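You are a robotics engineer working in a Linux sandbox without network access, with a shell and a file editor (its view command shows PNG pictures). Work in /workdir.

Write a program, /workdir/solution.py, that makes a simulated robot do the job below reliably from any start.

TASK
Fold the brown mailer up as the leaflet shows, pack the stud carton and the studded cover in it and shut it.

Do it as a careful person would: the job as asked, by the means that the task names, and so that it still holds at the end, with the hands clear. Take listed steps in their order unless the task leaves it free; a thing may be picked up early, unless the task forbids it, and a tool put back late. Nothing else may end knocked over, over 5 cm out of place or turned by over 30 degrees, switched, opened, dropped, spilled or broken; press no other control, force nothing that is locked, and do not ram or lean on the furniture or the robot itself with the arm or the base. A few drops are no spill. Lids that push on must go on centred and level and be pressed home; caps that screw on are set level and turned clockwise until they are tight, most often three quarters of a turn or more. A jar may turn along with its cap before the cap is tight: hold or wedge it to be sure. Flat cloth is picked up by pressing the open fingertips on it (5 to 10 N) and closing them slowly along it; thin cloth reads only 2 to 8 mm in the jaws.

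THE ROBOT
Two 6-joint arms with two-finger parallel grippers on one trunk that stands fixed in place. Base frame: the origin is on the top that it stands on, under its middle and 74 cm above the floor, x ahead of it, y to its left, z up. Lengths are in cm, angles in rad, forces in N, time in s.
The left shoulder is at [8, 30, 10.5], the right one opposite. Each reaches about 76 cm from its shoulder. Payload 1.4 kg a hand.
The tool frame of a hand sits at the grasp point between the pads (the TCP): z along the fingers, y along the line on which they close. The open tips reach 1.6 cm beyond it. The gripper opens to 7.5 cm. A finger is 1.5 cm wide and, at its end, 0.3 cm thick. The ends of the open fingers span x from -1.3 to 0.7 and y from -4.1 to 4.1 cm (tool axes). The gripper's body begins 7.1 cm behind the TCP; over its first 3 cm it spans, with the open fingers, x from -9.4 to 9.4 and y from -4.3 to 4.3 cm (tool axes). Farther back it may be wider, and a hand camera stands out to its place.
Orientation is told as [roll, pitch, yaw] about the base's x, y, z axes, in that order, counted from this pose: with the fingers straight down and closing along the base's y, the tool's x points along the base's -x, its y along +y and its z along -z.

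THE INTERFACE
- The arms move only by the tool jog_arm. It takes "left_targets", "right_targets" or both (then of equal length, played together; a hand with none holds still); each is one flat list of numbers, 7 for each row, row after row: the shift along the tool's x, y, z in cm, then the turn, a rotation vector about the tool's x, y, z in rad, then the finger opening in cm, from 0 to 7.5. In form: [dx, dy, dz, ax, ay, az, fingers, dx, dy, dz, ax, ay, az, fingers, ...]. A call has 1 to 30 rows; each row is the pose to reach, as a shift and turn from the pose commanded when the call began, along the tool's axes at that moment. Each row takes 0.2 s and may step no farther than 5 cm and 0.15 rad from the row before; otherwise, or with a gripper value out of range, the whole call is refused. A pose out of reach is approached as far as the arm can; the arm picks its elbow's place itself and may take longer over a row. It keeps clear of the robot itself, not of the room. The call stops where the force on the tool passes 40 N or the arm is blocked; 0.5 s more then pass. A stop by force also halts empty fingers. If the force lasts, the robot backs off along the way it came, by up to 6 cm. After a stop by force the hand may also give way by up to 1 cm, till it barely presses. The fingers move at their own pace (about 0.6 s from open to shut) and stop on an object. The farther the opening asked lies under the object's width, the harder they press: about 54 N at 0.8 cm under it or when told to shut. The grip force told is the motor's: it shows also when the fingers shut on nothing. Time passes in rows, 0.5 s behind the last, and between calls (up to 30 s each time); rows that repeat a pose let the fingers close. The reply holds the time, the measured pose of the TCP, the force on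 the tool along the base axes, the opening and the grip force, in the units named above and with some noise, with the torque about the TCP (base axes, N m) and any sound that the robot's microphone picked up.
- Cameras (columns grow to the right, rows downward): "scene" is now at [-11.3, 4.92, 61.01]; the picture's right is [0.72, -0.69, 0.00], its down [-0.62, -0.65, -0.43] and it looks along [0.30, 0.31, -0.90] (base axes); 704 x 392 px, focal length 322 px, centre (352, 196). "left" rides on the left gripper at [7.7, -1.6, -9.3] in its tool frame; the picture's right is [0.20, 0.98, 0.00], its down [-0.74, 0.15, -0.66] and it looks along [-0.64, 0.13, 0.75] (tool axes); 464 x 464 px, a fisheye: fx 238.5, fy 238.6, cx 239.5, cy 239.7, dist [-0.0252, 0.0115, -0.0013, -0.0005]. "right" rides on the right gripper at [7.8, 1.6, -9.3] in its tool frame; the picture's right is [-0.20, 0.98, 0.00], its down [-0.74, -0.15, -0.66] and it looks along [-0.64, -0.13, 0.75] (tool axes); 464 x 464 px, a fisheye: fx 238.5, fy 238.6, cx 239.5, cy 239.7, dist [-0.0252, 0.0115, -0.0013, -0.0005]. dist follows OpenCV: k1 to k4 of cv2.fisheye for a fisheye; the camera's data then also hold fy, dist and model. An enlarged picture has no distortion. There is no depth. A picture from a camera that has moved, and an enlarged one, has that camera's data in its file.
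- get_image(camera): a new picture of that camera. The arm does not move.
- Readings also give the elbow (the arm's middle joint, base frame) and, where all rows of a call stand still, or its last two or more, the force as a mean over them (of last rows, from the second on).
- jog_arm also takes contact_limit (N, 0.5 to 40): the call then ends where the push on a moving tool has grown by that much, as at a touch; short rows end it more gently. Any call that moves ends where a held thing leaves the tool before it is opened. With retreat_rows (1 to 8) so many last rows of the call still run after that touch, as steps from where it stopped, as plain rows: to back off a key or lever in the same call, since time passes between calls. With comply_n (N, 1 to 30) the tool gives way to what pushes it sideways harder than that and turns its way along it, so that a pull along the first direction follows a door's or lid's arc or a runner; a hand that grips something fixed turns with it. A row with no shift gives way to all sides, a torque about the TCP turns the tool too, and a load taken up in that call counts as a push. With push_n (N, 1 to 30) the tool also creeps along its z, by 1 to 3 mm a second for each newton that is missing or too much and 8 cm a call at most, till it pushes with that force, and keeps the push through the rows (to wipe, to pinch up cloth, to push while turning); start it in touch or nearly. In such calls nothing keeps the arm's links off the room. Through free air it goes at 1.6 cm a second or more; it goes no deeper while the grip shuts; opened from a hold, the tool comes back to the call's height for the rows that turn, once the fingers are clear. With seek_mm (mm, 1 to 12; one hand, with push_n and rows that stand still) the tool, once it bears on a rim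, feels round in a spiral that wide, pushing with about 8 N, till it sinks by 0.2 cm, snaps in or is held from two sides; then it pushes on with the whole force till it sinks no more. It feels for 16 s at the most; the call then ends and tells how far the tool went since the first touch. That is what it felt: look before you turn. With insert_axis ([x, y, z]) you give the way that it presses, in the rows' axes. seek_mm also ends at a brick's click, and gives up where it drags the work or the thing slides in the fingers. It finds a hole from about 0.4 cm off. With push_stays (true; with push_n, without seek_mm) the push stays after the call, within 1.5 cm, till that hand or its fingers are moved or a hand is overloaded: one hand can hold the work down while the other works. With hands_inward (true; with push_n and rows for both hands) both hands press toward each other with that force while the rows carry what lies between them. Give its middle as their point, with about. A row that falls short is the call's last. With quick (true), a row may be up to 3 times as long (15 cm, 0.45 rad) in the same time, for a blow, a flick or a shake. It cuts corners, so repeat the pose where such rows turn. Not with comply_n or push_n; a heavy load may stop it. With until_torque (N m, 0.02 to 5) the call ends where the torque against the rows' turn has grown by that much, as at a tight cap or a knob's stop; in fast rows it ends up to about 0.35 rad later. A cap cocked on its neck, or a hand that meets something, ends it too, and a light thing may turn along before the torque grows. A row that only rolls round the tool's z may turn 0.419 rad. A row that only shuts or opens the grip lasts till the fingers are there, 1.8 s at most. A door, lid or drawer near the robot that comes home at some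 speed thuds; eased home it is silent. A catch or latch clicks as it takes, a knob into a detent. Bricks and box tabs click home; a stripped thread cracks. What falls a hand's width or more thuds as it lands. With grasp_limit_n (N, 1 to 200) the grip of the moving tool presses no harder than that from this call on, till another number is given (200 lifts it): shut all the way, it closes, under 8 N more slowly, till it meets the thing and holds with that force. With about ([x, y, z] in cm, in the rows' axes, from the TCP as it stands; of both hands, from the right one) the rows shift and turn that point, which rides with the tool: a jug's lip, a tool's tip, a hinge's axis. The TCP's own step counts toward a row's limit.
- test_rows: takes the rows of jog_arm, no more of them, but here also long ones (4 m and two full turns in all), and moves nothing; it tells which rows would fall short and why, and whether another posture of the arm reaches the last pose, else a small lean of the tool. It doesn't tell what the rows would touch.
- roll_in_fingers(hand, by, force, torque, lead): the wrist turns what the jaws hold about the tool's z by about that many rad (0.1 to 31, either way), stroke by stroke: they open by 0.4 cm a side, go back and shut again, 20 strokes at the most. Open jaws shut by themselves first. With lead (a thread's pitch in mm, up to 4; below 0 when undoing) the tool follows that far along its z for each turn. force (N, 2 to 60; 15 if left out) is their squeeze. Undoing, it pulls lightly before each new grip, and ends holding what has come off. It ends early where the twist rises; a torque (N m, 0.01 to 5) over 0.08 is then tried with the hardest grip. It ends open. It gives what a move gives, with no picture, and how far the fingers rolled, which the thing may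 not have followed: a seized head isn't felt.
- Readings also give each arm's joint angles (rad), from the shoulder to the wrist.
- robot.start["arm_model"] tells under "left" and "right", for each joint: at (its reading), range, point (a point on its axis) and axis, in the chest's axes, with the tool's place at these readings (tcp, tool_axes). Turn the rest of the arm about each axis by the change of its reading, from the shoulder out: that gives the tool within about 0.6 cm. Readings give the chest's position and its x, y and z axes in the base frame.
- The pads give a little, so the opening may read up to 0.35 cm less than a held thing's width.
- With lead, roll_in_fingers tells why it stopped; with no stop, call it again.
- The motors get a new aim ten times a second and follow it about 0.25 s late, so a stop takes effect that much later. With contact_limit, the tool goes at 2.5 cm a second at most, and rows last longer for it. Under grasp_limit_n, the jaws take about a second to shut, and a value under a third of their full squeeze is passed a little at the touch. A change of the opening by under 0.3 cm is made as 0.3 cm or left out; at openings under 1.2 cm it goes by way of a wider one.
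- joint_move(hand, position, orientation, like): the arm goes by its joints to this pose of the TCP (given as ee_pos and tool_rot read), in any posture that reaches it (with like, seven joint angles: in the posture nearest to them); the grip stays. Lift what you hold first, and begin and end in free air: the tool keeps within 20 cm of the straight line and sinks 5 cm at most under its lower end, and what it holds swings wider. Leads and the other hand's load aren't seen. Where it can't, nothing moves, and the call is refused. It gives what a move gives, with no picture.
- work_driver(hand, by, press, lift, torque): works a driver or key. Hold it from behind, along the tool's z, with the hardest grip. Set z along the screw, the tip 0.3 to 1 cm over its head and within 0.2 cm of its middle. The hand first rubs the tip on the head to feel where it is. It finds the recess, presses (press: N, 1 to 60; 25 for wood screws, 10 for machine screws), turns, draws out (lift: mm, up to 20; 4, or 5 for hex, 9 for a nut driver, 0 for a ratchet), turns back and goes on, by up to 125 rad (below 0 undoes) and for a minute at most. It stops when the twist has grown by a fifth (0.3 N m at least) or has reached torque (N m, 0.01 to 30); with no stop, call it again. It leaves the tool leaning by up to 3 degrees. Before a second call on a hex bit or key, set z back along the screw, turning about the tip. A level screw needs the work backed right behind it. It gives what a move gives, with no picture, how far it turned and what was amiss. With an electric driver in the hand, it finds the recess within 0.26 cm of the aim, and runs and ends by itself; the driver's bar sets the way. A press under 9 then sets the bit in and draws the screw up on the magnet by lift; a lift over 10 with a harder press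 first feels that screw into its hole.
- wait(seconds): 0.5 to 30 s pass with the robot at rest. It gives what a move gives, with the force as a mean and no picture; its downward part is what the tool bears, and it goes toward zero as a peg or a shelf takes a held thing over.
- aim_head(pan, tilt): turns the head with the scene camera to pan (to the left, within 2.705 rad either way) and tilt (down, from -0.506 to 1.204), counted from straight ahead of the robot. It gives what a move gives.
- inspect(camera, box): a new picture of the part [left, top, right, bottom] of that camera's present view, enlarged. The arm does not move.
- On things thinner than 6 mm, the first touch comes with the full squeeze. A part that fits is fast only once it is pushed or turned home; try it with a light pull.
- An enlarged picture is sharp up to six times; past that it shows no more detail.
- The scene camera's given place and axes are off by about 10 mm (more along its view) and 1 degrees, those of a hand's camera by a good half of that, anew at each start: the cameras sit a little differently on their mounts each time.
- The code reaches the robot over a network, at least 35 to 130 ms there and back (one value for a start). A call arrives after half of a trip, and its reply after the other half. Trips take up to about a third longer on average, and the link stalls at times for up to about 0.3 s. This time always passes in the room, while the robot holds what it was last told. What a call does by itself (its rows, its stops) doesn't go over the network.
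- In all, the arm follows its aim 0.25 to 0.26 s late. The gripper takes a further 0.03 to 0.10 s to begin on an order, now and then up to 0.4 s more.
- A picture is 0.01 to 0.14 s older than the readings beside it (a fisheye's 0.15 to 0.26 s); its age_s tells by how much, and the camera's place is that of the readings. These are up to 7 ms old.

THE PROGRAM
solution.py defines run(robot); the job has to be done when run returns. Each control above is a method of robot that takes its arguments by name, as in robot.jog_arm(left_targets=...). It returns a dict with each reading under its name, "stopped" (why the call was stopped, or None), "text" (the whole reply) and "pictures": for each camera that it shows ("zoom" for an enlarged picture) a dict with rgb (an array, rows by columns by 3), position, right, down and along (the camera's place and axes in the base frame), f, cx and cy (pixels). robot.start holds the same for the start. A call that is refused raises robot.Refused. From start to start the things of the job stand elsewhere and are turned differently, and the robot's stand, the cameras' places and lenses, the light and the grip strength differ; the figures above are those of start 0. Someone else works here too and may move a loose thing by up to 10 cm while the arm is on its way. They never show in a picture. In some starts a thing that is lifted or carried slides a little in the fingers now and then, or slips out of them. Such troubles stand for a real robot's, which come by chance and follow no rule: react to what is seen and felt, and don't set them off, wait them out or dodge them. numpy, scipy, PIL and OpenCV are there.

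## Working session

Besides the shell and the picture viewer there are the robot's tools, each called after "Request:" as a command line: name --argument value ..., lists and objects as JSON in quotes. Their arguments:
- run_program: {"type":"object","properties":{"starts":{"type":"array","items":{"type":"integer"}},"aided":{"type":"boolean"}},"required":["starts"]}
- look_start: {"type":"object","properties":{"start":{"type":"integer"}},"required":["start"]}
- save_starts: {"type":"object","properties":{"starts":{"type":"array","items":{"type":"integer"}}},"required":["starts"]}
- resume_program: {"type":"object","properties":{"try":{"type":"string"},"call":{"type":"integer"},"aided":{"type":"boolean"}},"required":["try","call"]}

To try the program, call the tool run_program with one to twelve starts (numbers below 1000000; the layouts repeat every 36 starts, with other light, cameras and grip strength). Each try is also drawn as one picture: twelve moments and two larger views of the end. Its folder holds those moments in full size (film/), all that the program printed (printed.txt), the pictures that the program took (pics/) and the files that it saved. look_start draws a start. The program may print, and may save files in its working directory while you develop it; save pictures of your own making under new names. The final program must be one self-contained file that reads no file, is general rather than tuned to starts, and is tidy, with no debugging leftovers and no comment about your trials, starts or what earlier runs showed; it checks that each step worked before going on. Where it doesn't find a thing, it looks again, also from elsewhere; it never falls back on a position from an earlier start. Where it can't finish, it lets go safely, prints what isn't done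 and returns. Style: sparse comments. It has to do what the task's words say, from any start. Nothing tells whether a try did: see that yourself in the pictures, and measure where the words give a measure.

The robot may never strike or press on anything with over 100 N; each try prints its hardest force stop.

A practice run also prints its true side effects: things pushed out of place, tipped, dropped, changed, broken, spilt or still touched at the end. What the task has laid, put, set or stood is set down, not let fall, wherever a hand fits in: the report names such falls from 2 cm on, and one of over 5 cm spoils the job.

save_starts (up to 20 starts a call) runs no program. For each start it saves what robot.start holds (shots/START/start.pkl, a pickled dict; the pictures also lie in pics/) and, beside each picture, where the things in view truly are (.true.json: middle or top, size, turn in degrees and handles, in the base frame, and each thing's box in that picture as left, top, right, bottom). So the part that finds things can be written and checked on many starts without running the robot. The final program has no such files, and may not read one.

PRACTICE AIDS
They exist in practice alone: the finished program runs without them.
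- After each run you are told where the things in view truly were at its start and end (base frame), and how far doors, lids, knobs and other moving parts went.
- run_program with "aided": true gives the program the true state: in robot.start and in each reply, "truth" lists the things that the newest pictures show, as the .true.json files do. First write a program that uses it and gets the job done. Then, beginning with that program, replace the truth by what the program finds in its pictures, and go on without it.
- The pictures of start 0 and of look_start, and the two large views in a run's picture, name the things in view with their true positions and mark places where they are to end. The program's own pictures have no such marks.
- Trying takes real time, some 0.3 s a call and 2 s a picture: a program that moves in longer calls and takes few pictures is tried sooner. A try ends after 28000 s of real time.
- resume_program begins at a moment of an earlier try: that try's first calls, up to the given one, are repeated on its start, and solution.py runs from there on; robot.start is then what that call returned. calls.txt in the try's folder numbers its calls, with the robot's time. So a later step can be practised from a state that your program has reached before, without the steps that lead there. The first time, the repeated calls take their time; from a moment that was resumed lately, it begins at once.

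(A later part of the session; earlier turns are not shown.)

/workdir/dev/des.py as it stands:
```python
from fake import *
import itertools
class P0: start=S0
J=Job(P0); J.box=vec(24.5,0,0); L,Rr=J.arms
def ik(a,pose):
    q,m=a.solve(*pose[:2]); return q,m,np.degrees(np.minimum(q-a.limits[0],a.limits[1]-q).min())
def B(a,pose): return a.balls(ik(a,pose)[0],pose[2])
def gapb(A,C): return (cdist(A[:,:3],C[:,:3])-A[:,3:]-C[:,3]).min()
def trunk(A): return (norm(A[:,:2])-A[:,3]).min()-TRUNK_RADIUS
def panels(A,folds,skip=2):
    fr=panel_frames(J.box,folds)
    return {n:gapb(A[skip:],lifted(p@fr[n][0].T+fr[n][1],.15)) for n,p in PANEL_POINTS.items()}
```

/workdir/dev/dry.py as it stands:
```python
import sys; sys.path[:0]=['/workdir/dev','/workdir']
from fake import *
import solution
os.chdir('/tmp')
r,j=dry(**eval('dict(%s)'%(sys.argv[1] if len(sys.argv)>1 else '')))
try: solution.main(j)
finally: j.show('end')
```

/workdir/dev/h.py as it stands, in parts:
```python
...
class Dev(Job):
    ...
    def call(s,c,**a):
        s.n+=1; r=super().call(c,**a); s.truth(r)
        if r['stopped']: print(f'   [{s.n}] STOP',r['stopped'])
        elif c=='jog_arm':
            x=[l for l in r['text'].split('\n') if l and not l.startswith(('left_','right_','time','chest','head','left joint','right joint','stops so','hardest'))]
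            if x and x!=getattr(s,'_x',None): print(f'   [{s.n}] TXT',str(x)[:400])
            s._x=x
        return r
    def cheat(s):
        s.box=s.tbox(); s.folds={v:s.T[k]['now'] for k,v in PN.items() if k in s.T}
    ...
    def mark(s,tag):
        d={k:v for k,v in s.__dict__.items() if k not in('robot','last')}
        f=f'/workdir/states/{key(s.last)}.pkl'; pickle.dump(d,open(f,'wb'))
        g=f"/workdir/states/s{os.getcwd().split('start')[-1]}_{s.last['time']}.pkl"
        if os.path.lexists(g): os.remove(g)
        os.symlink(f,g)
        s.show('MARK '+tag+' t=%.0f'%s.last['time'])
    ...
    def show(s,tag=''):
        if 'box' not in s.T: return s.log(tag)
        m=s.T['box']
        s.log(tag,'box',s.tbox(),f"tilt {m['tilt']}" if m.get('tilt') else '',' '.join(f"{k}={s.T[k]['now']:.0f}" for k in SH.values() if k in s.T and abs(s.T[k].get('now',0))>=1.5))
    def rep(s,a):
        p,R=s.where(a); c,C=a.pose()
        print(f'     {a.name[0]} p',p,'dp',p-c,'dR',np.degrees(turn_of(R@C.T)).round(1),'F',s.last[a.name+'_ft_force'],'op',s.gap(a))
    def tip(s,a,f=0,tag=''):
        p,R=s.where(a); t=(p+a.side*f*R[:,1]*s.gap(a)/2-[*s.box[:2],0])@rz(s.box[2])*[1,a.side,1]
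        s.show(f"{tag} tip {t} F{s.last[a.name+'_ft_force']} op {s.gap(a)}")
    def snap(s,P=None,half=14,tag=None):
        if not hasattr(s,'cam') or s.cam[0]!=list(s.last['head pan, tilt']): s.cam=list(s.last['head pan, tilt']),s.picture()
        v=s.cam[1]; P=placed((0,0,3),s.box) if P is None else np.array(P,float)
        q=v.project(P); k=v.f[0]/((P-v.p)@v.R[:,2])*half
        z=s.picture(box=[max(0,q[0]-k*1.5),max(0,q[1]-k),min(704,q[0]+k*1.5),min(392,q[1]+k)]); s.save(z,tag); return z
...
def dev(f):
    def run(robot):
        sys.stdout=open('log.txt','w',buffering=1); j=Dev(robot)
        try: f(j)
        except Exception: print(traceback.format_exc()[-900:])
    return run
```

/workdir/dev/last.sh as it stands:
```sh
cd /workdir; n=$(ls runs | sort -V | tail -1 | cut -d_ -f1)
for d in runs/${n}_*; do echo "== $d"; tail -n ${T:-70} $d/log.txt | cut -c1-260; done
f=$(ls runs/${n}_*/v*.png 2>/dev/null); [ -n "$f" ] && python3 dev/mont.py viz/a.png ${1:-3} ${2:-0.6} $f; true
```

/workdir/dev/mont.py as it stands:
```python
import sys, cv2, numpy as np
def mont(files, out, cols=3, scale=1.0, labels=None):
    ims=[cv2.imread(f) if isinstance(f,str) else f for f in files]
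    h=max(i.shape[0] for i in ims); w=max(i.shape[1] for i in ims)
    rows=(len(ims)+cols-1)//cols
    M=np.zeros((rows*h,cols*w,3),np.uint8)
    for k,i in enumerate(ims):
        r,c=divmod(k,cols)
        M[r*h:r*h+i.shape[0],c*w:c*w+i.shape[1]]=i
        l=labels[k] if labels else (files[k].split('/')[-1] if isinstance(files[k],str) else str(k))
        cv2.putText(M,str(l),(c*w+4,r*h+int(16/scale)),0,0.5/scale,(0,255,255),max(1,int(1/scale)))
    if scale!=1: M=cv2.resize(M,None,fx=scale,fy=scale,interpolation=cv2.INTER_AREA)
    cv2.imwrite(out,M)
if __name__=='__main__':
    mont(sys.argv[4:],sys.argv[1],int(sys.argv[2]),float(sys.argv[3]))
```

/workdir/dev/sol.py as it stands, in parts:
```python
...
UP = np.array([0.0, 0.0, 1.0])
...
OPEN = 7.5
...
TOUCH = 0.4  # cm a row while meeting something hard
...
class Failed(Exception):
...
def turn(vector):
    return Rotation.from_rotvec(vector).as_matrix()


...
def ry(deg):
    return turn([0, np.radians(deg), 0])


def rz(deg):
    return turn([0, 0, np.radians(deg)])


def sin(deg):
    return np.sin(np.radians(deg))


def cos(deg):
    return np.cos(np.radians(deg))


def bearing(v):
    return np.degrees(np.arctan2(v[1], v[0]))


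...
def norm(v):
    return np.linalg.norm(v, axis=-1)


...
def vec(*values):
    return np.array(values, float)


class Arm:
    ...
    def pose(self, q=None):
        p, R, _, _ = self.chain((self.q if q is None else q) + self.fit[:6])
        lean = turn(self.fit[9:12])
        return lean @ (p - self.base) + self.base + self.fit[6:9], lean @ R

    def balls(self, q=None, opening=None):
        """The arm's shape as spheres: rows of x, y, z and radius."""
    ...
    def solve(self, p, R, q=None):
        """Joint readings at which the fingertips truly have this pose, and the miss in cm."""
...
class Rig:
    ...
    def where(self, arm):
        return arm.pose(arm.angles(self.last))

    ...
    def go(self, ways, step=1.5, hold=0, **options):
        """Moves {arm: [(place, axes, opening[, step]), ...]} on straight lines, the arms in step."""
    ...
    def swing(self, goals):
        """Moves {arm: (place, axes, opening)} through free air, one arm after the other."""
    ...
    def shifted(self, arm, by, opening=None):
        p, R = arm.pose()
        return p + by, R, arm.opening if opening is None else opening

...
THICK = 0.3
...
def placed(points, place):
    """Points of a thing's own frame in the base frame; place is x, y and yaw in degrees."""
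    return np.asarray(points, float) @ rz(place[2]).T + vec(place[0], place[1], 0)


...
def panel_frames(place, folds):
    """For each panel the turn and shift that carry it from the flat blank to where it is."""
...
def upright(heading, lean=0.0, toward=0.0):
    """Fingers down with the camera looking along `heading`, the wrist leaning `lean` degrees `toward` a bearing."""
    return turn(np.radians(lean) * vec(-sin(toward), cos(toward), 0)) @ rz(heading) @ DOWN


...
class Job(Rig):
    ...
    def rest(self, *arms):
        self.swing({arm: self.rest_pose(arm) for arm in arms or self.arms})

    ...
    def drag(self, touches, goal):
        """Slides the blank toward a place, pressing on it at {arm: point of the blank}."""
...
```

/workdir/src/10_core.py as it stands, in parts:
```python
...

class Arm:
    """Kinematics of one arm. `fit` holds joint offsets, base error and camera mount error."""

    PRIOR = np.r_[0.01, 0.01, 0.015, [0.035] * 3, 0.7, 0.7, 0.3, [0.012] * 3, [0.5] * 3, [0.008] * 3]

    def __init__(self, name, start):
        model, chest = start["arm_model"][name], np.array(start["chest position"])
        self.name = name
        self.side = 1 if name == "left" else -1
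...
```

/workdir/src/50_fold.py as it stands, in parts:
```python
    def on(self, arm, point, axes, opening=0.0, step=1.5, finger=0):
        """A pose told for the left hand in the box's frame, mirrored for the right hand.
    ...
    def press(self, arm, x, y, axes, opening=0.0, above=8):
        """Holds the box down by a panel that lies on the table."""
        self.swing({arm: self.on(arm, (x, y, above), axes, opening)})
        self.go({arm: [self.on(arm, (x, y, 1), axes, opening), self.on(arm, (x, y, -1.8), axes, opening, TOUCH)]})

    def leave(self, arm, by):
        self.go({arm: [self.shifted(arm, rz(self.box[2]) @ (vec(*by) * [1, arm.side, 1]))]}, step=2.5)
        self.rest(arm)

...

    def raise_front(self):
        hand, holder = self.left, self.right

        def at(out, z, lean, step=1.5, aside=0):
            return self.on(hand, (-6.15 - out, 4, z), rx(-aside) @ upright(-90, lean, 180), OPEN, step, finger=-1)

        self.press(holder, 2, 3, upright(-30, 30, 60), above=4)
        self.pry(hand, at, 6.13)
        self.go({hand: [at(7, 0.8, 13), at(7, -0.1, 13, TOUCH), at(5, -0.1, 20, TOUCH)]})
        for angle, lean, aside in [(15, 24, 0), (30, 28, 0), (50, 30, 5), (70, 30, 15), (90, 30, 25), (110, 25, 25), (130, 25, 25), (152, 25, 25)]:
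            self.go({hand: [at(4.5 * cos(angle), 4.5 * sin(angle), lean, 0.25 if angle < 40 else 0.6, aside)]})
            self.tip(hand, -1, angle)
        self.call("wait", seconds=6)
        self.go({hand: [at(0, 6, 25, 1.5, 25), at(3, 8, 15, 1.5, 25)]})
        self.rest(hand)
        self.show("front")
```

```bash
cd /workdir; python3 - <<'E'
s=open('src/50_fold.py').read()
s=s[:s.index('    def raise_front')]
s+='''    def find_table_edge(self):
        """Runs a fingertip forward over the table, beside the blank, until it drops off."""
        def at(x, z, step=1.0):
            return vec(x, self.box[1] - 20, z), upright(10, 25, 190), 0, step

        first = self.box[0] + 8
        self.swing({self.right: at(first, 4)})
        self.go({self.right: [at(first, 1), at(first, -1.2, TOUCH)]})
        for x in np.arange(first, 60):
            self.go({self.right: [at(x + 1, -1.2)]})
            self.rep(self.right)
            if self.where(self.right)[0][2] < -0.75:
                self.leave(self.right, (1, 0, 5))
                return x
        raise Failed("the table's edge was not found")

    def clasp(self, arm, name, point, heading, folds, opening=0.0, step=1.0, flip=1):
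        """The pose with the jaws on both faces of a panel, one pad against its outer face."""
        R, t = panel_frames((0, 0, 0), folds)[name]
        along = vec(cos(heading), sin(heading), 0)
        axes = R @ np.c_[flip * np.cross(UP, along), flip * UP, along]
        return self.on(arm, R @ vec(*point, THICK / 2) + t, axes, opening, step, -flip)

    def raise_front(self):
        """Tips the blank over the table's edge to get hold of the front wall, and creases that wall."""
        hand, helper = self.left, self.right

        def wall(angle, opening=0.0, shift=(0, 0, 0), step=1.0):
            p, *rest = self.clasp(hand, "front", (-9.3, 6.5), -30, {"front": angle}, opening, step)
            return p + rz(self.box[2]) @ shift, *rest

        def flap(z, step=1.5):
            return self.on(helper, (27, 1, z), upright(-30, 35, 150), 0, step)

        pivot = self.edge - self.box[0]
        self.swing({helper: flap(4), hand: wall(60, OPEN, (-4.8, 0, 1))})
        self.go({hand: [wall(50, OPEN, (-4, 0, -2))], helper: [flap(1)]})
        self.go({helper: [flap(THICK - 5 * (27 - pivot) / (12.3 + pivot), 0.3)]})
        self.show("tipped"); self.snap(half=20)
        self.go({hand: [wall(50, OPEN, (-1.4, 0, -2), 0.6)]})
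        self.go({helper: [flap(0, 0.3), flap(5)]})
        self.show("on pad"); self.snap(half=20)
        self.go({hand: [wall(50, 3, (-1.2, 0, -1.2), 0.3), wall(50, 0, (0, 0, 0.3), 0.2)]}, hold=3)
        self.tip(hand, 0, "gripped"); self.snap(half=20)
        self.rest(helper)
        self.go({hand: [wall(angle, 0, (0, 0, 0.3)) for angle in np.linspace(50, 146, 9)]})
        self.call("wait", seconds=6)
        self.tip(hand, 0, "over"); self.snap(half=20)
        self.go({hand: [*(wall(angle) for angle in (130, 115, 100, 85)), wall(85, 3, (-1.5, 0, 0)), wall(85, 3, (-1.5, 2, 5))]})
        self.show("front")
        self.folds["front"] = 83
        self.rest(hand)
'''
s=s.replace('(-4.8, 0, 1)','(-5.6, 0, 1)').replace('wall(50, OPEN, (-4, 0, -2))','wall(66, OPEN, (-5.6, 0, -2.4))').replace('wall(60, OPEN','wall(66, OPEN')
open('src/50_fold.py','w').write(s)
E
cat > solution.py <<'E'
import sys; sys.path.insert(0,'/workdir/dev')
from h import *
def main(j):
    j.edge=j.find_table_edge(); print(j.edge)
    if not hasattr(j.robot,'film'): j.drag({j.right:(3,0,0)},vec(j.edge-9+1.2,3,0)); j.mark('placed')
    j.cheat(); j.raise_front(); j.mark('front'); j.snap()
run=dev(main)
E
time python3 dev/dry.py "box=(27.5,2,0),edge=36.5" 2>&1 | cut -c1-220
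```

```text
     r p [ 35.54 -17.96   0.16] dp [-0.96  0.04  1.36] dR [0.1 0.9 0.6] F [0, 0, 0] op -0.0
     r p [ 35.61 -17.95   0.15] dp [-1.89  0.05  1.35] dR [0.2 2.7 0.9] F [0, 0, 0] op -0.0
     r p [ 35.71 -17.94   0.14] dp [-2.79  0.06  1.34] dR [0.2 4.4 1.1] F [0, 0, 0] op -0.0
     r p [ 35.84 -17.93   0.13] dp [-3.66  0.07  1.33] dR [0.2 6.1 1.3] F [0, 0, 0] op -0.01
     r p [ 36.   -17.92   0.12] dp [-4.5   0.08  1.32] dR [0.3 7.8 1.4] F [0, 0, 0] op -0.02
     r p [ 36.19 -17.9    0.11] dp [-5.31  0.1   1.31] dR [0.3 9.3 1.4] F [0, 0, 0] op -0.03
     r p [ 36.39 -17.89   0.1 ] dp [-6.11  0.11  1.3 ] dR [ 0.2 10.8  1.5] F [0, 0, 0] op -0.03
     r p [ 36.61 -17.88   0.09] dp [-6.89  0.12  1.29] dR [ 0.2 12.4  1.5] F [0, 0, 0] op -0.04
     r p [ 36.89 -17.87   0.08] dp [-7.61  0.13  1.28] dR [ 0.2 13.8  1.5] F [0, 0, 0] op -0.04
     r p [ 45.49 -17.8   -1.16] dp [-0.01  0.2   0.04] dR [0.7 0.1 0.2] F [0, 0, 0] op -0.0
44.5
[18] t=29.2 tipped box [27.6  2.   0. ] tilt 6 
        hits r.f0/table:7.3 r.f1/table:29.4 r.f0/FLAP:0.2
[20] t=33.2 on pad box [28.4  1.9 -0.6] tilt 6 
        hits r.f0/FLAP:0.3 l.f1/FW:0.6
[21] t=37.5 gripped tip [-7.73  6.23  3.67] F[0, 0, 0] op 0.31 box [29.6  1.9 -0.3]  FW=44
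        hits l.f1/FW:15.2 l.f0/FW:18.0
[24] t=53.9 over tip [-3.09  6.03  2.91] F[0, 0, 0] op 0.35 box [27.4  2.  -1.5] tilt 2 FW=141 BW=2
        hits l.f0/FW:17.2 l.f1/FW:20.0
[25] t=58.4 front box [27.2  2.1 -0.7]  FW=83
        hits l.f0/FW:14.4 l.f1/FW:16.0
[26] t=62.7 front box [27.2  2.1 -0.7]  FW=83
[26] t=62.7 end box [27.2  2.1 -0.7]  FW=83
real	0m7.174s
user	0m6.779s
sys	0m0.203s
```

```bash
cd /workdir; python3 - <<'E'
s=open('src/50_fold.py').read()
a=s.index('    def find_table_edge');b=s.index('    def clasp')
s=s[:a]+'''    def find_table_edge(self):
        """Feels for the table's far edge with light taps beside the blank."""
        def at(x, z, step=1.5):
            return vec(x, self.box[1] - 21, z), upright(10, 25, 190), 0, step

        near, far = self.box[0] + 6, self.box[0] + 30
        self.swing({self.right: at((near + far) / 2, 4)})
        while far - near > 1:
            x = (near + far) / 2
            self.go({self.right: [at(x, 1.5), at(x, -1.2, TOUCH)]})
            self.rep(self.right)
            near, far = (near, x) if self.where(self.right)[0][2] < -0.7 else (x, far)
            self.go({self.right: [at(x, 1.5)]})
        self.leave(self.right, (0, 0, 4))
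        return near - 0.5

'''+s[b:]
open('src/50_fold.py','w').write(s)
E
python3 dev/dry.py "box=(27.5,2,0),edge=36.5" 2>&1 | cut -c1-220
```

```text
     r p [ 45.45 -18.92  -1.24] dp [-0.05  0.08 -0.04] dR [-0.   0.   0.1] F [0, 0, 0] op -0.0
     r p [ 39.47 -19.    -1.23] dp [-0.03  0.   -0.03] dR [-0.  0.  0.] F [0, 0, 0] op -0.0
     r p [ 36.5  -18.99   0.17] dp [-0.    0.01  1.37] dR [ 0.1 -0.5  0. ] F [0, 0, 0] op 0.0
     r p [ 37.98 -19.04  -1.23] dp [-0.01 -0.03 -0.03] dR [-0.  0. -0.] F [0, 0, 0] op -0.0
     r p [ 37.55 -18.84  -1.05] dp [0.3  0.16 0.15] dR [ 0.3 -0.7  0. ] F [0, 0, 0] op -0.0
36.0
[17] t=37.3 tipped box [27.8  1.9  0.5] tilt 12 
        hits r.f0/table:7.9 r.f1/table:4.2 r.f0/FLAP:1.5 l.f0/FW:1.7
[19] t=43.1 on pad box [27.8  1.9  0.4] tilt 8 
        hits l.f0/FW:1.4 r.f0/FLAP:1.3 l.f1'/FW:0.1
[20] t=47.4 gripped tip [-7.89  6.29  3.44] F[0, 0, 0] op 0.26 box [28.7  1.9  0.5]  FW=49
        hits l.f1'/FW:0.2 l.f1/FW:11.7 l.f0/FW:9.6
[23] t=63.8 over tip [-3.32  6.13  3.03] F[0, 0, 0] op 0.32 box [27.3  1.8 -0.5] tilt 3 FW=141 BW=3
        hits l.f0/FW:15.9 l.f1/FW:20.3
[24] t=68.3 front box [27.2  1.9 -0.6]  FW=83
        hits l.f0/FW:11.9 l.f1/FW:16.1
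[25] t=72.6 front box [27.2  1.9 -0.6]  FW=83
[25] t=72.6 end box [27.2  1.9 -0.6]  FW=83
```

Request:
resume_program --try "031_start13" --call 145 --aided true

```text
start 13: the program ran to its end; ended at 359 s after 31 calls; force stops 0; side effects: none; picture: runs/037_start13/film.png
truly, at the start (base frame, cm): brown mailer middle [21.8, 1.4, 0.2], turned 79.0 degrees; stud carton middle [9.1, 60.9, 1.0], turned -2.0 degrees; brown mailer inside top [21.4, 1.5, 0.3], turned 79.0 degrees; studded cover middle [19.3, 36.6, 0.9], turned -129.0 degrees; brown mailer left front ear middle [28.2, -13.3, 0.2], turned to -0.0 degrees (shut 90.0, open 0.0); brown mailer left inner wall middle [17.9, -18.8, 0.2], turned to 0.0 degrees (shut 90.0, open 0.0); brown mailer left wall top middle [18.6, -15.6, 0.2], turned to 0.0 degrees (shut 90.0, open 0.0); brown mailer left outer wall middle [19.2, -12.2, 0.2], turned to 0.0 degrees (shut 90.0, open 0.0); brown mailer front wall middle [30.8, -0.3, 0.2], turned to 0.0 degrees (shut 90.0, open 0.0); brown mailer left back ear middle [10.4, -9.9, 0.2], turned to 0.0 degrees (shut 90.0, open 0.0); brown mailer right inner wall middle [25.6, 21.7, 0.2], turned to 0.0 degrees (shut 90.0, open 0.0); brown mailer back wall middle [12.7, 3.1, 0.2], turned to -0.0 degrees (shut 90.0, open 0.0); brown mailer right front ear middle [33.2, 12.7, 0.2], turned to -0.0 degrees (shut 90.0, open 0.0); brown mailer right wall top middle [25.0, 18.4, 0.2], turned to 0.0 degrees (shut 90.0, open 0.0)
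truly, at the end (base frame, cm): brown mailer middle [24.2, -1.2, 0.2], turned -90.0 degrees; stud carton middle [9.1, 60.9, 1.0], turned -2.0 degrees; brown mailer inside top [24.6, -1.2, 0.3], turned -90.0 degrees; studded cover middle [19.3, 36.6, 0.9], turned -129.0 degrees; brown mailer right inner wall middle [24.2, -21.8, 0.2], turned to 0.2 degrees (shut 90.0, open 0.0); brown mailer left inner wall middle [24.1, 19.4, 0.2], turned to -0.0 degrees (shut 90.0, open 0.0); brown mailer right wall top middle [24.2, -18.5, 0.2], turned to 0.6 degrees (shut 90.0, open 0.0); brown mailer left wall top middle [24.2, 16.1, 0.2], turned to 0.4 degrees (shut 90.0, open 0.0); brown mailer right outer wall middle [24.2, -15.1, 0.2], turned to 0.0 degrees (shut 90.0, open 0.0); brown mailer right front ear middle [17.6, -14.4, 3.0], turned to -1.0 degrees (shut 90.0, open 0.0); brown mailer right back ear middle [33.3, -14.4, 0.2], turned to 0.5 degrees (shut 90.0, open 0.0); brown mailer left outer wall middle [24.2, 12.7, 0.2], turned to 0.4 degrees (shut 90.0, open 0.0); brown mailer left front ear middle [17.6, 12.0, 3.0], turned to -1.0 degrees (shut 90.0, open 0.0); brown mailer left back ear middle [33.2, 12.1, 0.2], turned to 0.5 degrees (shut 90.0, open 0.0); brown mailer right lid wing middle [42.6, -13.1, 0.1], turned to 0.4 degrees (shut 90.0, open 0.0); brown mailer left lid wing middle [42.5, 10.8, 0.1], turned to 0.4 degrees (shut 90.0, open 0.0)
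truly, parts that move: brown mailer left front ear turns from 90 (shut) to 0 (open) degrees: -0 at the start, -9.2 to 0.9 on the way, -1 at the end; brown mailer left inner wall turns from 90 (shut) to 0 (open) degrees: 0 at the start, 0 to 0 on the way, -0 at the end; brown mailer left wall top turns from 90 (shut) to 0 (open) degrees: 0 at the start, 0 to 0.4 on the way, 0.4 at the end; brown mailer left outer wall turns from 90 (shut) to 0 (open) degrees: 0 at the start, 0 to 0.4 on the way, 0.4 at the end; brown mailer front wall turns from 90 (shut) to 0 (open) degrees: 0 at the start, 0 to 140.6 on the way, 82.5 at the end; brown mailer left back ear turns from 90 (shut) to 0 (open) degrees: 0 at the start, 0 to 0.5 on the way, 0.5 at the end; brown mailer right inner wall turns from 90 (shut) to 0 (open) degrees: 0 at the start, 0 to 0.2 on the way, 0.2 at the end; brown mailer back wall turns from 90 (shut) to 0 (open) degrees: -0 at the start, -0.5 to 2.7 on the way, 0 at the end
```

```bash
cd /workdir; sh dev/last.sh 3 0.6
```

```text
== runs/037_start13
     r p [ 42.39 -21.61  -1.16] dp [-0.2  -0.12  0.03] dR [-0.1  0.4 -0.2] F [0.0, -0.5, 1.3] op 0.0
     r p [ 36.36 -21.48  -0.23] dp [-0.23  0.01  0.97] dR [-0.2  0.2 -0.2] F [-1.1, -1.0, 12.7] op 0.0
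     r p [ 39.3  -21.56  -1.16] dp [-0.28 -0.07  0.04] dR [-0.1  0.3  0. ] F [-0.5, 0.4, 2.2] op 0.0
     r p [ 37.89 -21.57  -0.22] dp [-0.19 -0.08  0.98] dR [-0.1  0.1 -0.3] F [-1.2, -0.9, 13.8] op 0.0
     r p [ 38.96 -21.48  -1.  ] dp [0.12 0.01 0.2 ] dR [-0.  -0.3  0. ] F [0.7, 0.2, 2.1] op 0.0
37.58894010832206
   [160] TIGHT arms 13.4 trunk -0.4
   [161] TIGHT arms 20.0 trunk -0.4
   [162] TIGHT arms 20.2 trunk -0.4
[162] tipped box [24.9 -0.7  1. ] tilt 8 LID=-2
   [165] TIGHT arms 19.9 trunk -0.9
   [166] TIGHT arms 19.7 trunk -0.9
[166] on pad box [24.8 -0.7  1. ] tilt 7 LID=-2
   [168] TIGHT arms 20.6 trunk -2.5
[168] gripped tip [-7.53  6.37  3.62] F[1.5, -0.5, -0.5] op 0.24 box [26.2 -0.7  1. ] tilt 3 FW=44 BW=2
   [170] TIGHT arms 24.0 trunk -2.5
   [171] TIGHT arms 28.3 trunk -2.5
[172] over tip [-2.95  6.23  3.06] F[-2.0, 0.7, 3.5] op 0.24 box [24.6 -1.3 -1. ] tilt 2 FW=141 BW=2 lFE=-9 rFE=-9
[174] front box [24.2 -1.2  0. ]  FW=82
[175] MARK front t=359 box [24.2 -1.2  0. ]  FW=82
```

View /workdir/viz/a.png

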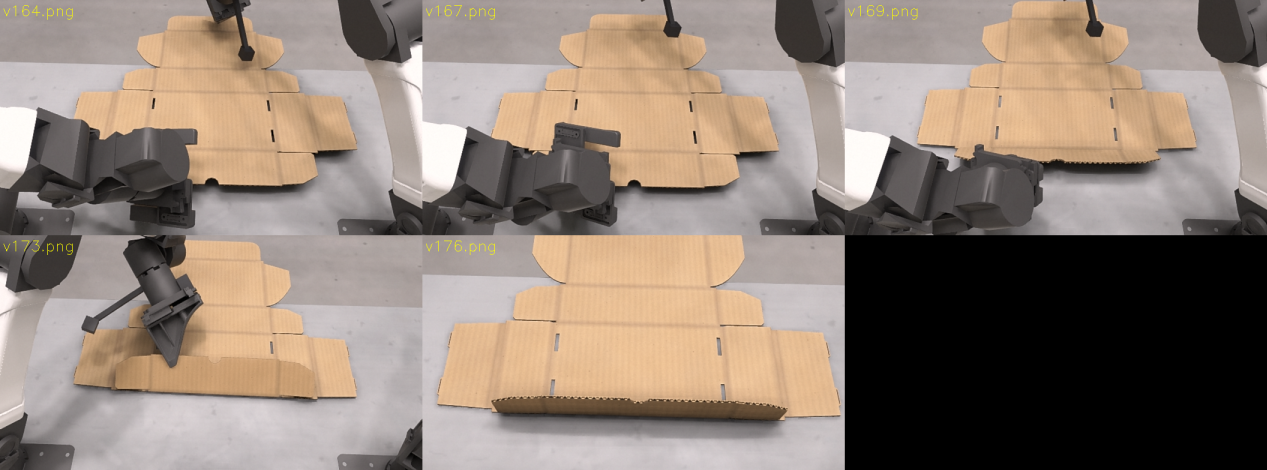

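```bash
cd /workdir; cat >> src/50_fold.py <<'E'

    def raise_back(self):
        """Lifts the lid from under its overhang, then slides down to the back wall and creases only that."""
        hand, holder = self.right, self.left

        def behind(angle, out, y, rise, tilt, clear=0.6):
            axes = ry(-angle) @ rz(-90 - rise) @ ry(90 + tilt) @ rz(180)
            return self.on(hand, vec(6.15, y, 0) + ry(-angle) @ vec(out, 0, -clear), axes, 0, 1.0)

        self.press(holder, 1, 5, upright(-75, 25, 120), above=9)
        self.swing({hand: behind(0, 17, 20, 0, 40, -9)})
        self.go({hand: [behind(0, 17, 19, 0, 22, 3), behind(0, 16, 8.5, 0, 22, 3)]})
        for key in [(0, 16, 8.5, 0, 22), (20, 15, 8.5, 10, 12), (40, 12, 8.5, 22, 0), (60, 8, 8, 30, -10), (85, 5.5, 7.5, 40, -15), (60, 5.5, 7.5, 35, -10)]:
            self.go({hand: [behind(*key)]})
            self.tip(hand, 0, key)
        self.snap(half=22)
        self.folds["back"] = 60
        self.go({holder: [self.shifted(holder, 3 * UP)]})
        self.press(holder, -2, 15.5, upright(0, 35, 90), above=3)
        for key in [(85, 5.2, 7, 40, -15), (110, 5, 6, 50, -25), (130, 5, 5, 60, -35), (148, 5, 5, 60, -45)]:
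            self.go({hand: [behind(*key)]})
            self.tip(hand, 0, key)
        self.call("wait", seconds=6)
        self.snap(half=22)
        self.go({hand: [behind(110, 5, 6, 50, -25), behind(70, 5.5, 7.5, 40, -15), behind(65, 9, 20, 35, -10)]})
        self.folds["back"] = 82
        self.rest(hand)
        self.leave(holder, (0, 3, 5))
        self.show("back")
E
cat > solution.py <<'E'
import sys; sys.path.insert(0,'/workdir/dev')
from h import *
def main(j):
    j.cheat(); j.raise_back(); j.mark('back'); j.snap(half=22)
run=dev(main)
E
python3 dev/dry.py "box=(27,0,0),edge=43,angles={'FW':83}" 2>&1 | cut -c1-220
```

```text
[5] t=17.1 (0, 16, 8.5, 0, 22) tip [24.34 18.35  8.07] F[0, 0, 0] op -0.0 box [27.1 -0.2 -0.2]  FW=83
        hits l.f1/floor:20.9 r.wm/table:68.7
[6] t=18.8 (20, 15, 8.5, 10, 12) tip [22.67 12.73  9.6 ] F[0, 0, 0] op 0.0 box [27.1 -0.2 -0.2]  FW=83
        hits r.wm/table:91.1 l.f1/floor:9.7
[6] t=18.8 end box [27.1 -0.2 -0.2]  FW=83
Traceback (most recent call last):
  File "/workdir/dev/dry.py", line 6, in <module>
    try: solution.main(j)
         ~~~~~~~~~~~~~^^^
  File "/workdir/solution.py", line 4, in main
    j.cheat(); j.raise_back(); j.mark('back'); j.snap(half=22)
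               ~~~~~~~~~~~~^^
  File "/workdir/dev/sol.py", line 734, in raise_back
    self.go({hand: [behind(*key)]})
    ~~~~~~~^^^^^^^^^^^^^^^^^^^^^^^^
  File "/workdir/dev/sol.py", line 226, in go
    rows[arm] += zip(arm.line(q, goal, count), np.linspace(opening, goal[2], count + 1)[1:])
                     ~~~~~~~~^^^^^^^^^^^^^^^^
  File "/workdir/dev/sol.py", line 162, in line
    raise Failed(f"the {self.name} arm cannot reach {np.round(goal[0], 1)}")
sol.Failed: the right arm cannot reach [42.7 -8.5  7.3]
```

```bash
cd /workdir; cat >> dev/des.py <<'E'
def table(b,edge=99):
    dx=b[:,0]-edge;z=b[:,2]
    return (np.where((dx>0)&(z>0),np.hypot(dx,z),np.maximum(dx,z))-b[:,3])
def own(arm,b): return gapb(b[:36],np.array([[*arm.base[:2],z,5] for z in(2,6,10)]))
def rate(arm,ps,folds,edge=99,skip=4,q=None):
    q,m=arm.solve(*ps[:2],q);b=arm.balls(q,ps[2]);pn=panels(b,folds,skip)
    return q,m,np.degrees(np.minimum(q-arm.limits[0],arm.limits[1]-q).min()),table(b,edge)[skip:].min(),trunk(b),own(arm,b),pn
def tell(tag,arm,ps,folds,edge=99,skip=4,q=None):
    q,m,l,t,tr,o,pn=rate(arm,ps,folds,edge,skip,q)
    print(tag,'q',np.degrees(q).round(),f'miss {m:.1f} lim {l:.0f} table {t:.1f} trunk {tr:.1f} own {o:.1f}',{k:round(float(v),1) for k,v in pn.items() if v<.7});return q
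E
cat > /tmp/w3.py <<'E'
import sys; sys.path.insert(0,'/workdir/dev')
from des import *
J.box=vec(27,0,0)
def behind(angle,out,y,rise,tilt,roll,clear=.6):
    axes = ry(-angle) @ rz(-90 - rise) @ ry(90 + tilt) @ rz(180+roll)
    return J.on(L, vec(6.15, y, 0) + ry(-angle) @ vec(out, 0, -clear), axes, 0, 1.0)
for rise in(0,-20,-40):
 for tilt in(10,25):
  for roll in(-90,-45,0,45,90):
    ps=behind(0,17,8.5,rise,tilt,roll,2)
    tell(f'{rise} {tilt} {roll} x{ps[1][:,0].round(1)}',L,ps,{},43)
E
python3 /tmp/w3.py
```

```text
0 10 -90 x[ 1.  0. -0.] q [   5.   47.  113.  -10.   11. -117.] miss 11.7 lim 0 table -2.2 trunk 22.2 own 29.6 {('wing', 1): -1.3}
0 10 -45 x[ 0.7 -0.1  0.7] q [  4.  57. 102.   3.  11. 117.] miss 13.0 lim 0 table -1.4 trunk 22.3 own 33.2 {('wing', 1): -0.4}
0 10 0 x[ 0.  -0.2  1. ] q [  4.  62.  91.   8.  11. 110.] miss 0.0 lim 7 table 2.0 trunk 22.3 own 36.4 {('wing', 1): 0.2}
0 10 45 x[-0.7 -0.1  0.7] q [ 4. 65. 80. 16. 11. 65.] miss 0.0 lim 7 table 4.1 trunk 22.3 own 33.8 {}
0 10 90 x[-1. -0.  0.] q [ 4. 63. 76. 19. 11. 23.] miss 0.0 lim 8 table -0.3 trunk 22.3 own 30.1 {('wing', 1): 0.2}
0 25 -90 x[ 1.  0. -0.] q [   8.   39.  109.   15.   26. -117.] miss 16.0 lim 0 table -1.0 trunk 22.2 own 29.6 {('wing', 1): -1.1}
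0 25 -45 x[ 0.7 -0.3  0.6] q [  5.  49. 100.  21.  25. 117.] miss 10.3 lim 0 table -1.8 trunk 22.3 own 32.0 {('wing', 1): -1.2}
0 25 0 x[ 0.  -0.4  0.9] q [ 4. 56. 88. 28. 25. 99.] miss 0.0 lim 18 table 2.5 trunk 22.3 own 36.2 {('wing', 1): -1.3}
0 25 45 x[-0.7 -0.3  0.6] q [ 4. 60. 75. 35. 25. 55.] miss 0.0 lim 22 table 4.1 trunk 22.3 own 34.6 {('wing', 1): -0.4}
0 25 90 x[-1. -0.  0.] q [ 6. 59. 70. 38. 26. 13.] miss 0.0 lim 22 table 2.7 trunk 22.2 own 30.5 {'lid': 0.7, ('wing', 1): -0.5}
-20 10 -90 x[ 0.9  0.3 -0. ] q [  10.   48.  133.  -72.   32. -107.] miss 0.0 lim 10 table -4.9 trunk 22.1 own 27.9 {'back': 0.4, 'lid': 0.4, ('back ear', 1): -1.1, ('inner', 1): -0.3, ('wing', 1): -1.2}
-20 10 -45 x[0.7 0.1 0.7] q [   9.   56.  129.  -76.   31. -117.] miss 12.6 lim 0 table -6.2 trunk 22.1 own 28.3 {('back ear', 1): 0.1, ('inner', 1): -1.8, ('wing', 1): 0.3}
-20 10 0 x[ 0.1 -0.2  1. ] q [  5.  62. 117. -66.  27. 117.] miss 15.2 lim 0 table -6.0 trunk 22.3 own 29.3 {}
-20 10 45 x[-0.6 -0.4  0.7] q [  4.  59. 113. -58.  26. 114.] miss 0.0 lim 3 table -3.5 trunk 22.3 own 31.2 {('wing', 1): -0.7}
-20 10 90 x[-0.9 -0.3  0. ] q [  4.  54. 111. -51.  26.  69.] miss 0.0 lim 23 table -0.7 trunk 22.3 own 27.8 {('back ear', 1): -0.2, ('wing', 1): -1.3}
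-20 25 -90 x[ 0.9  0.3 -0. ] q [  12.   34.  130.  -33.   40. -117.] miss 2.4 lim 0 table -2.3 trunk 22.0 own 28.6 {'back': 0.3, 'lid': -0.2, ('back ear', 1): -1.3, ('wing', 1): -1.3}
-20 25 -45 x[ 0.8 -0.   0.6] q [  11.   40.  132.  -40.   39. -117.] miss 19.1 lim 0 table -5.0 trunk 22.1 own 27.2 {'back': 0.4, ('back ear', 1): -1.7, ('wing', 1): -0.8}
-20 25 0 x[ 0.1 -0.4  0.9] q [  6.  46. 119. -28.  35. 117.] miss 7.9 lim 0 table -2.3 trunk 22.2 own 31.4 {('wing', 1): -1.3}
-20 25 45 x[-0.6 -0.5  0.6] q [  5.  47. 110. -19.  35.  93.] miss 0.0 lim 24 table 0.8 trunk 22.3 own 32.9 {('wing', 1): -1.1}
-20 25 90 x[-0.9 -0.3  0. ] q [  6.  45. 106. -13.  35.  49.] miss 0.0 lim 32 table 2.7 trunk 22.2 own 28.8 {'lid': 0.6, ('wing', 1): -1.0}
-40 10 -90 x[ 0.8  0.6 -0. ] q [ 20.  49. 141. -87.  61. -96.] miss 0.8 lim 0 table -5.2 trunk 21.6 own 25.7 {'back': -1.0, 'lid': -1.1, ('back ear', 1): -2.5, ('outer', 1): -0.9, ('top', 1): -1.1, ('inner', 1): -2.1, ('wing', 1): -1.5}
-40 10 -45 x[0.6 0.4 0.7] q [  19.   58.  139.  -87.   61. -117.] miss 11.6 lim 0 table -8.1 trunk 21.8 own 25.1 {('back ear', 1): 0.1, ('outer', 1): -0.1, ('top', 1): -0.4, ('inner', 1): -3.1, ('wing', 1): 0.7}
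-40 10 0 x[ 0.1 -0.1  1. ] q [ 10.  65. 128. -87.  50. 117.] miss 19.3 lim 0 table -8.2 trunk 22.1 own 28.0 {('back ear', 1): -0.9, ('inner', 1): -2.3}
-40 10 45 x[-0.5 -0.5  0.7] q [  8.  58. 128. -82.  49. 117.] miss 3.4 lim 0 table -5.9 trunk 22.1 own 29.2 {('inner', 1): -1.5, ('wing', 1): -1.0}
-40 10 90 x[-0.8 -0.6  0. ] q [  8.  51. 127. -75.  48.  81.] miss 0.0 lim 12 table -2.7 trunk 22.2 own 27.9 {'back': 0.3, ('back ear', 1): -0.6, ('inner', 1): 0.4, ('wing', 1): -1.2}
-40 25 -90 x[ 0.8  0.6 -0. ] q [  21.   33.  139.  -54.   64. -103.] miss 0.0 lim 14 table -2.3 trunk 21.5 own 26.8 {'back': -0.9, 'lid': -1.1, ('back ear', 1): -1.0, ('wing', 1): -1.3}
-40 25 -45 x[0.7 0.2 0.6] q [  19.   40.  140.  -62.   62. -117.] miss 11.6 lim 0 table -6.2 trunk 21.7 own 25.7 {'back': -1.3, 'lid': -0.3, ('back ear', 1): -2.0, ('outer', 1): 0.4, ('top', 1): 0.2, ('inner', 1): -0.4, ('wing', 1): -1.4}
-40 25 0 x[ 0.3 -0.3  0.9] q [ 11.  46. 134. -59.  55. 117.] miss 15.9 lim 0 table -4.4 trunk 22.0 own 27.5 {('inner', 1): -0.4, ('wing', 1): -1.0}
-40 25 45 x[-0.3 -0.7  0.6] q [  9.  42. 129. -50.  54. 115.] miss 0.0 lim 2 table -1.9 trunk 22.1 own 29.8 {'lid': 0.7, ('wing', 1): -1.2}
-40 25 90 x[-0.8 -0.6  0. ] q [  9.  38. 125. -41.  54.  70.] miss 0.0 lim 45 table -0.1 trunk 22.1 own 29.2 {'lid': 0.2, ('wing', 1): -1.3}
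```

```bash
cd /workdir; python3 - <<'E'
s=open('src/50_fold.py').read()
s=s.replace("ry(90 + tilt) @ rz(180)","ry(90 + tilt) @ rz(220 - 0.3 * angle)")
s=s.replace("behind(0, 17, 20, 0, 40, -9)","behind(0, 17, 20, 0, 40, -5)").replace("behind(0, 17, 19, 0, 22, 3), behind(0, 16, 8.5, 0, 22, 3)","behind(0, 17, 17, 0, 18, 2.5), behind(0, 16.5, 8, 0, 18, 2.5)").replace("(0, 16, 8.5, 0, 22), (20, 15, 8.5, 10, 12), (40, 12, 8.5, 22, 0)","(0, 16.5, 8, 0, 18), (20, 15, 8, 6, 14), (40, 12, 8, 16, 6)")
open('src/50_fold.py','w').write(s)
E
python3 dev/dry.py "box=(27,0,0),edge=43,angles={'FW':83}" 2>&1 | cut -c1-220
```

```text
[5] t=15.1 (0, 16.5, 8, 0, 18) tip [23.22  8.33  1.57] F[0, 0, 0] op -0.02 box [27.1 -0.2  0.1]  FW=83
        hits l.f1/floor:20.9 r.wm/table:58.0 r.f1/LID:6.3
[6] t=16.8 (20, 15, 8, 6, 14) tip [20.79  8.02  4.57] F[0, 0, 0] op -0.0 box [27.1 -0.2  0.1]  FW=83
        hits l.f1/floor:9.8 r.f1/LID:4.8 r.f1/rWG:3.0 r.wm/table:9.0
[7] t=18.5 (40, 12, 8, 16, 6) tip [20.44  8.52  4.06] F[0, 0, 0] op -0.0 box [27.1 -0.2  0.1]  FW=83
        hits r.wm/table:34.9 l.f1/floor:9.7
[7] t=18.5 end box [27.1 -0.2  0.1]  FW=83
Traceback (most recent call last):
  File "/workdir/dev/dry.py", line 6, in <module>
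    try: solution.main(j)
         ~~~~~~~~~~~~~^^^
  File "/workdir/solution.py", line 4, in main
    j.cheat(); j.raise_back(); j.mark('back'); j.snap(half=22)
               ~~~~~~~~~~~~^^
  File "/workdir/dev/sol.py", line 734, in raise_back
    self.go({hand: [behind(*key)]})
    ~~~~~~~^^^^^^^^^^^^^^^^^^^^^^^^
  File "/workdir/dev/sol.py", line 226, in go
    rows[arm] += zip(arm.line(q, goal, count), np.linspace(opening, goal[2], count + 1)[1:])
                     ~~~~~~~~^^^^^^^^^^^^^^^^
  File "/workdir/dev/sol.py", line 162, in line
    raise Failed(f"the {self.name} arm cannot reach {np.round(goal[0], 1)}")
sol.Failed: the right arm cannot reach [37.7 -8.   6.6]
```

```bash
cd /workdir; cat >> dev/des.py <<'E'
def hlt(R):
    u=-R[:,2];lean=np.degrees(np.arccos(u[2]));tw=bearing(u);H=turn(np.radians(lean)*vec(-sin(tw),cos(tw),0)).T@R@DOWN
    return round(bearing(H[:,0])),round(lean),round(tw)
def design(keys,arm=L,edge=99,opening=0,finger=0,skip=4,others=None,R0=None,smooth=1.,want=.8,lim=.4,show=True):
    """keys: (tip, folds, ignore[, extra(R)])"""
    K=[]
    for k in keys:
        fr=panel_frames(J.box,k[1]);K.append(np.vstack([p@fr[n][0].T+fr[n][1] for n,p in PANEL_POINTS.items() if n not in k[2]]))
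    def one(q,i):
        k=keys[i];p,R=arm.pose(q);b=arm.balls(q,opening);H=lambda x:np.maximum(x,0)
        r=[5*(p+finger*opening/2*R[:,1]-placed(k[0],J.box)),8*H(lim-np.minimum(q-arm.limits[0],arm.limits[1]-q)),H(np.where(b[:,3]>2,3,1.)-table(b,edge))[skip:],
           1.5*H(np.minimum(b[:,3]*want,2)-(cdist(b[:,:3],K[i]).min(1)-b[:,3]))[skip:],H(2-(norm(b[:,:2])-b[:,3]-TRUNK_RADIUS)),[H(4-own(arm,b))],[.3*(1+R[2,2])]]
        if others is not None: r.append(H(2.5-((cdist(b[:,:3],others[:,:3])-others[:,3]).min(1)-b[:,3])))
        if len(k)>3: r.append(np.atleast_1d(k[3](R)))
        return np.concatenate(r)
    q=None;Q=[]
    for k in keys: q,_=arm.solve(placed(k[0],J.box),upright(*(R0 or(0,30,90))),q);Q.append(q)
    for it in range(4):
        for i in (range(len(keys)) if it%2==0 else range(len(keys))[::-1]):
            nb=[Q[j] for j in((i-1,) if it==0 else(i-1,i+1)) if 0<=j<len(keys)]
            Q[i]=least_squares(lambda q:np.concatenate([one(q,i)]+[smooth*(q-n) for n in nb]),Q[i] if it or not i else Q[i-1],max_nfev=30).x
    cost=sum((one(q,i)**2).sum() for i,q in enumerate(Q))
    if show:
        for k,q in zip(keys,Q):
            o=hlt(rz(-J.box[2])@arm.pose(q)[1]);tell(f'{np.round(k[0],1)} {o}',arm,J.on(arm,k[0],upright(*o),opening,1,finger),k[1],edge,skip,q)
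        print('cost',round(cost,1))
    return cost,Q
E
cat > /tmp/w3.py <<'E'
import sys; sys.path.insert(0,'/workdir/dev')
from des import *
for box,edge in(((27,0,0),43),((27,-5,0),43),((27,0,0),38)):
  J.box=vec(*box)
  keys=[(vec(6.15,y,0)+ry(-a)@vec(r,0,-c),{'front':83,'back':a,('wing',1):w,('back ear',1):w/2},()) for a,r,y,c,w in[(0,16.5,8,2.5,10),(0,16.5,8,.6,30),(20,15,8,.6,30),(40,12,8,.6,25),(60,8,8,.6,0),(85,5.5,7.5,.6,0),(115,5,7,.6,0),(145,5,6,.6,0)]]
  design(keys,edge=edge,R0=(20,65,90),want=.4)
E
time python3 /tmp/w3.py
```

```text
[22.6  8.  -2.5] (48, 65, 81) q [ 5. 71. 56. 61. 25. 48.] miss 0.0 lim 22 table 4.6 trunk 22.3 own 37.0 {('wing', 1): 0.5}
[22.6  8.  -0.6] (63, 68, 80) q [ 5. 70. 57. 66. 23. 59.] miss 0.0 lim 19 table 4.3 trunk 22.3 own 37.9 {'lid': 0.4, ('wing', 1): -0.2}
[20.5  8.   4.6] (63, 69, 81) q [ 5. 58. 70. 63. 21. 60.] miss 0.0 lim 18 table 4.0 trunk 22.3 own 35.6 {'lid': 0.4, ('wing', 1): -0.1}
[15.7  8.   7.3] (48, 67, 79) q [ 6. 47. 81. 63. 24. 46.] miss 0.0 lim 20 table 3.2 trunk 22.2 own 31.9 {'lid': 0.4, ('wing', 1): 0.0}
[10.7  8.   6.6] (27, 69, 75) q [ 8. 44. 89. 66. 22. 22.] miss 0.0 lim 19 table 1.6 trunk 22.2 own 25.3 {('wing', 1): 0.0}
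[7.2 7.5 5.4] (19, 62, 69) q [11. 39. 94. 65. 30. 20.] miss 0.0 lim 22 table 1.5 trunk 22.0 own 23.1 {'back': 0.7, ('back ear', 1): 0.7, ('wing', 1): 0.6}
[4.6 7.  4.8] (13, 58, 64) q [14. 37. 97. 64. 34. 18.] miss 0.0 lim 23 table 1.6 trunk 21.9 own 21.6 {}
[2.4 6.  3.4] (6, 54, 58) q [19. 36. 98. 63. 38. 16.] miss 0.0 lim 24 table 1.0 trunk 21.7 own 20.7 {}
cost 3.4
[22.6  8.  -2.5] (49, 64, 77) q [11. 75. 48. 61. 26. 58.] miss 0.0 lim 23 table 5.1 trunk 22.0 own 40.0 {'lid': 0.6, ('wing', 1): 0.5}
[22.6  8.  -0.6] (55, 67, 77) q [11. 73. 50. 62. 23. 62.] miss 0.0 lim 20 table 5.0 trunk 22.1 own 40.1 {'lid': 0.3, ('wing', 1): -0.2}
[20.5  8.   4.6] (59, 68, 76) q [11. 62. 61. 64. 22. 65.] miss 0.0 lim 19 table 4.8 trunk 22.0 own 38.1 {'lid': 0.3, ('wing', 1): -0.1}
[15.7  8.   7.3] (42, 65, 73) q [13. 51. 71. 66. 25. 50.] miss 0.0 lim 21 table 4.4 trunk 22.0 own 34.7 {'lid': 0.2, ('wing', 1): 0.1}
[10.7  8.   6.6] (19, 66, 69) q [16. 47. 80. 65. 25. 27.] miss 0.0 lim 21 table 3.0 trunk 21.9 own 28.2 {'lid': 0.6, ('wing', 1): 0.3}
[7.2 7.5 5.4] (11, 61, 64) q [19. 43. 86. 63. 30. 23.] miss 0.0 lim 23 table 2.0 trunk 21.7 own 25.8 {}
[4.6 7.  4.8] (6, 57, 59) q [22. 41. 88. 64. 34. 22.] miss 0.0 lim 23 table 2.0 trunk 21.4 own 24.7 {}
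[2.4 6.  3.4] (1, 54, 54) q [26. 41. 90. 62. 37. 21.] miss 0.0 lim 25 table 1.1 trunk 20.9 own 24.1 {}
cost 2.1
[22.6  8.  -2.5] (48, 65, 81) q [ 5. 71. 56. 61. 25. 48.] miss 0.0 lim 22 table 6.7 trunk 22.3 own 37.0 {('wing', 1): 0.5}
[22.6  8.  -0.6] (63, 68, 80) q [ 5. 70. 57. 66. 23. 59.] miss 0.0 lim 19 table 6.7 trunk 22.3 own 37.9 {'lid': 0.4, ('wing', 1): -0.2}
[20.5  8.   4.6] (63, 69, 81) q [ 5. 58. 70. 63. 21. 60.] miss 0.0 lim 18 table 6.7 trunk 22.3 own 35.6 {'lid': 0.4, ('wing', 1): -0.1}
[15.7  8.   7.3] (48, 67, 79) q [ 6. 47. 81. 63. 24. 46.] miss 0.0 lim 20 table 6.7 trunk 22.2 own 31.9 {'lid': 0.4, ('wing', 1): 0.0}
[10.7  8.   6.6] (27, 69, 75) q [ 8. 44. 89. 66. 22. 22.] miss 0.0 lim 19 table 4.7 trunk 22.2 own 25.3 {('wing', 1): 0.0}
[7.2 7.5 5.4] (20, 63, 69) q [11. 40. 94. 65. 29. 20.] miss 0.0 lim 22 table 3.6 trunk 22.1 own 23.2 {'back': 0.6, ('back ear', 1): 0.7, ('wing', 1): 0.6}
[4.6 7.  4.8] (15, 59, 64) q [14. 37. 97. 65. 33. 19.] miss 0.0 lim 22 table 2.5 trunk 21.9 own 21.8 {}
[2.4 6.  3.4] (10, 56, 58) q [18. 38. 98. 64. 36. 18.] miss 0.0 lim 23 table 1.0 trunk 21.8 own 21.1 {}
cost 3.4
real	0m3.536s
user	0m3.666s
sys	0m0.068s
```

```bash
cd /workdir; python3 - <<'E'
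s=open('src/50_fold.py').read()
s=s[:s.index('    def raise_back')]
s+='''    def raise_back(self):
        """Lifts the lid from under its overhang, then slides down to the back wall and creases only that."""
        hand, holder = self.right, self.left

        def behind(angle, clear=0.6, y=0.0):
            out, side, *axes = between(angle, {0: (16.5, 8, 55, 66, 80), 20: (15, 8, 60, 68, 80), 40: (12, 8, 45, 65, 77),
                                               60: (7.5, 8, 24, 64, 72), 80: (5.3, 7.5, 16, 58, 66),
                                               115: (5, 7, 10, 52, 60), 150: (5, 6, 0, 40, 55)})
            return self.on(hand, vec(6.15, side + y, 0) + ry(-angle) @ vec(out, 0, -clear), upright(*axes), 0, 1.0)

        self.press(holder, 1, 5, upright(-75, 25, 120), above=9)
        self.swing({hand: behind(0, -5, 10)})
        self.go({hand: [behind(0, 3, 9), behind(0, 3)]})
        for key in [0, 20, 40, 60, 80, 90, 70]:
            self.go({hand: [behind(key)]})
            self.tip(hand, 0, key)
        self.snap(half=22)
        self.folds["back"] = 70
        self.go({holder: [self.shifted(holder, 3 * UP)]})
        self.press(holder, -1, 15.5, upright(0, 35, 90), above=3)
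        for key in [95, 115, 132, 148]:
            self.go({hand: [behind(key)]})
            self.tip(hand, 0, key)
        self.call("wait", seconds=6)
        self.snap(half=22)
        self.go({hand: [behind(115), behind(80), behind(70, 1.5), behind(70, 2, 10)]})
        self.folds["back"] = 82
        self.rest(hand)
        self.leave(holder, (0, 3, 5))
        self.show("back")
'''
open('src/50_fold.py','w').write(s)
s=open('src/10_core.py').read()
s=s.replace('''class Arm:''','''def between(key, table):
    """Interpolates a table of rows of numbers."""
    return [np.interp(key, list(table), column) for column in zip(*table.values())]


class Arm:''')
open('src/10_core.py','w').write(s)
E
python3 dev/dry.py "box=(27,0,0),edge=43,angles={'FW':83}" 2>&1 | cut -c1-220
```

```text
[2] t=7.0 end box [27.1 -0.1 -0.1]  FW=83
        hits l.f1/floor:20.9
Traceback (most recent call last):
  File "/workdir/dev/dry.py", line 6, in <module>
    try: solution.main(j)
         ~~~~~~~~~~~~~^^^
  File "/workdir/solution.py", line 4, in main
    j.cheat(); j.raise_back(); j.mark('back'); j.snap(half=22)
               ~~~~~~~~~~~~^^
  File "/workdir/dev/sol.py", line 738, in raise_back
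    self.swing({hand: behind(0, -5, 10)})
    ~~~~~~~~~~^^^^^^^^^^^^^^^^^^^^^^^^^^^
  File "/workdir/dev/sol.py", line 275, in swing
    raise Failed(f"the {arm.name} arm cannot reach {np.round(p, 1)}")
sol.Failed: the right arm cannot reach [ 49.6 -18.    5. ]
```

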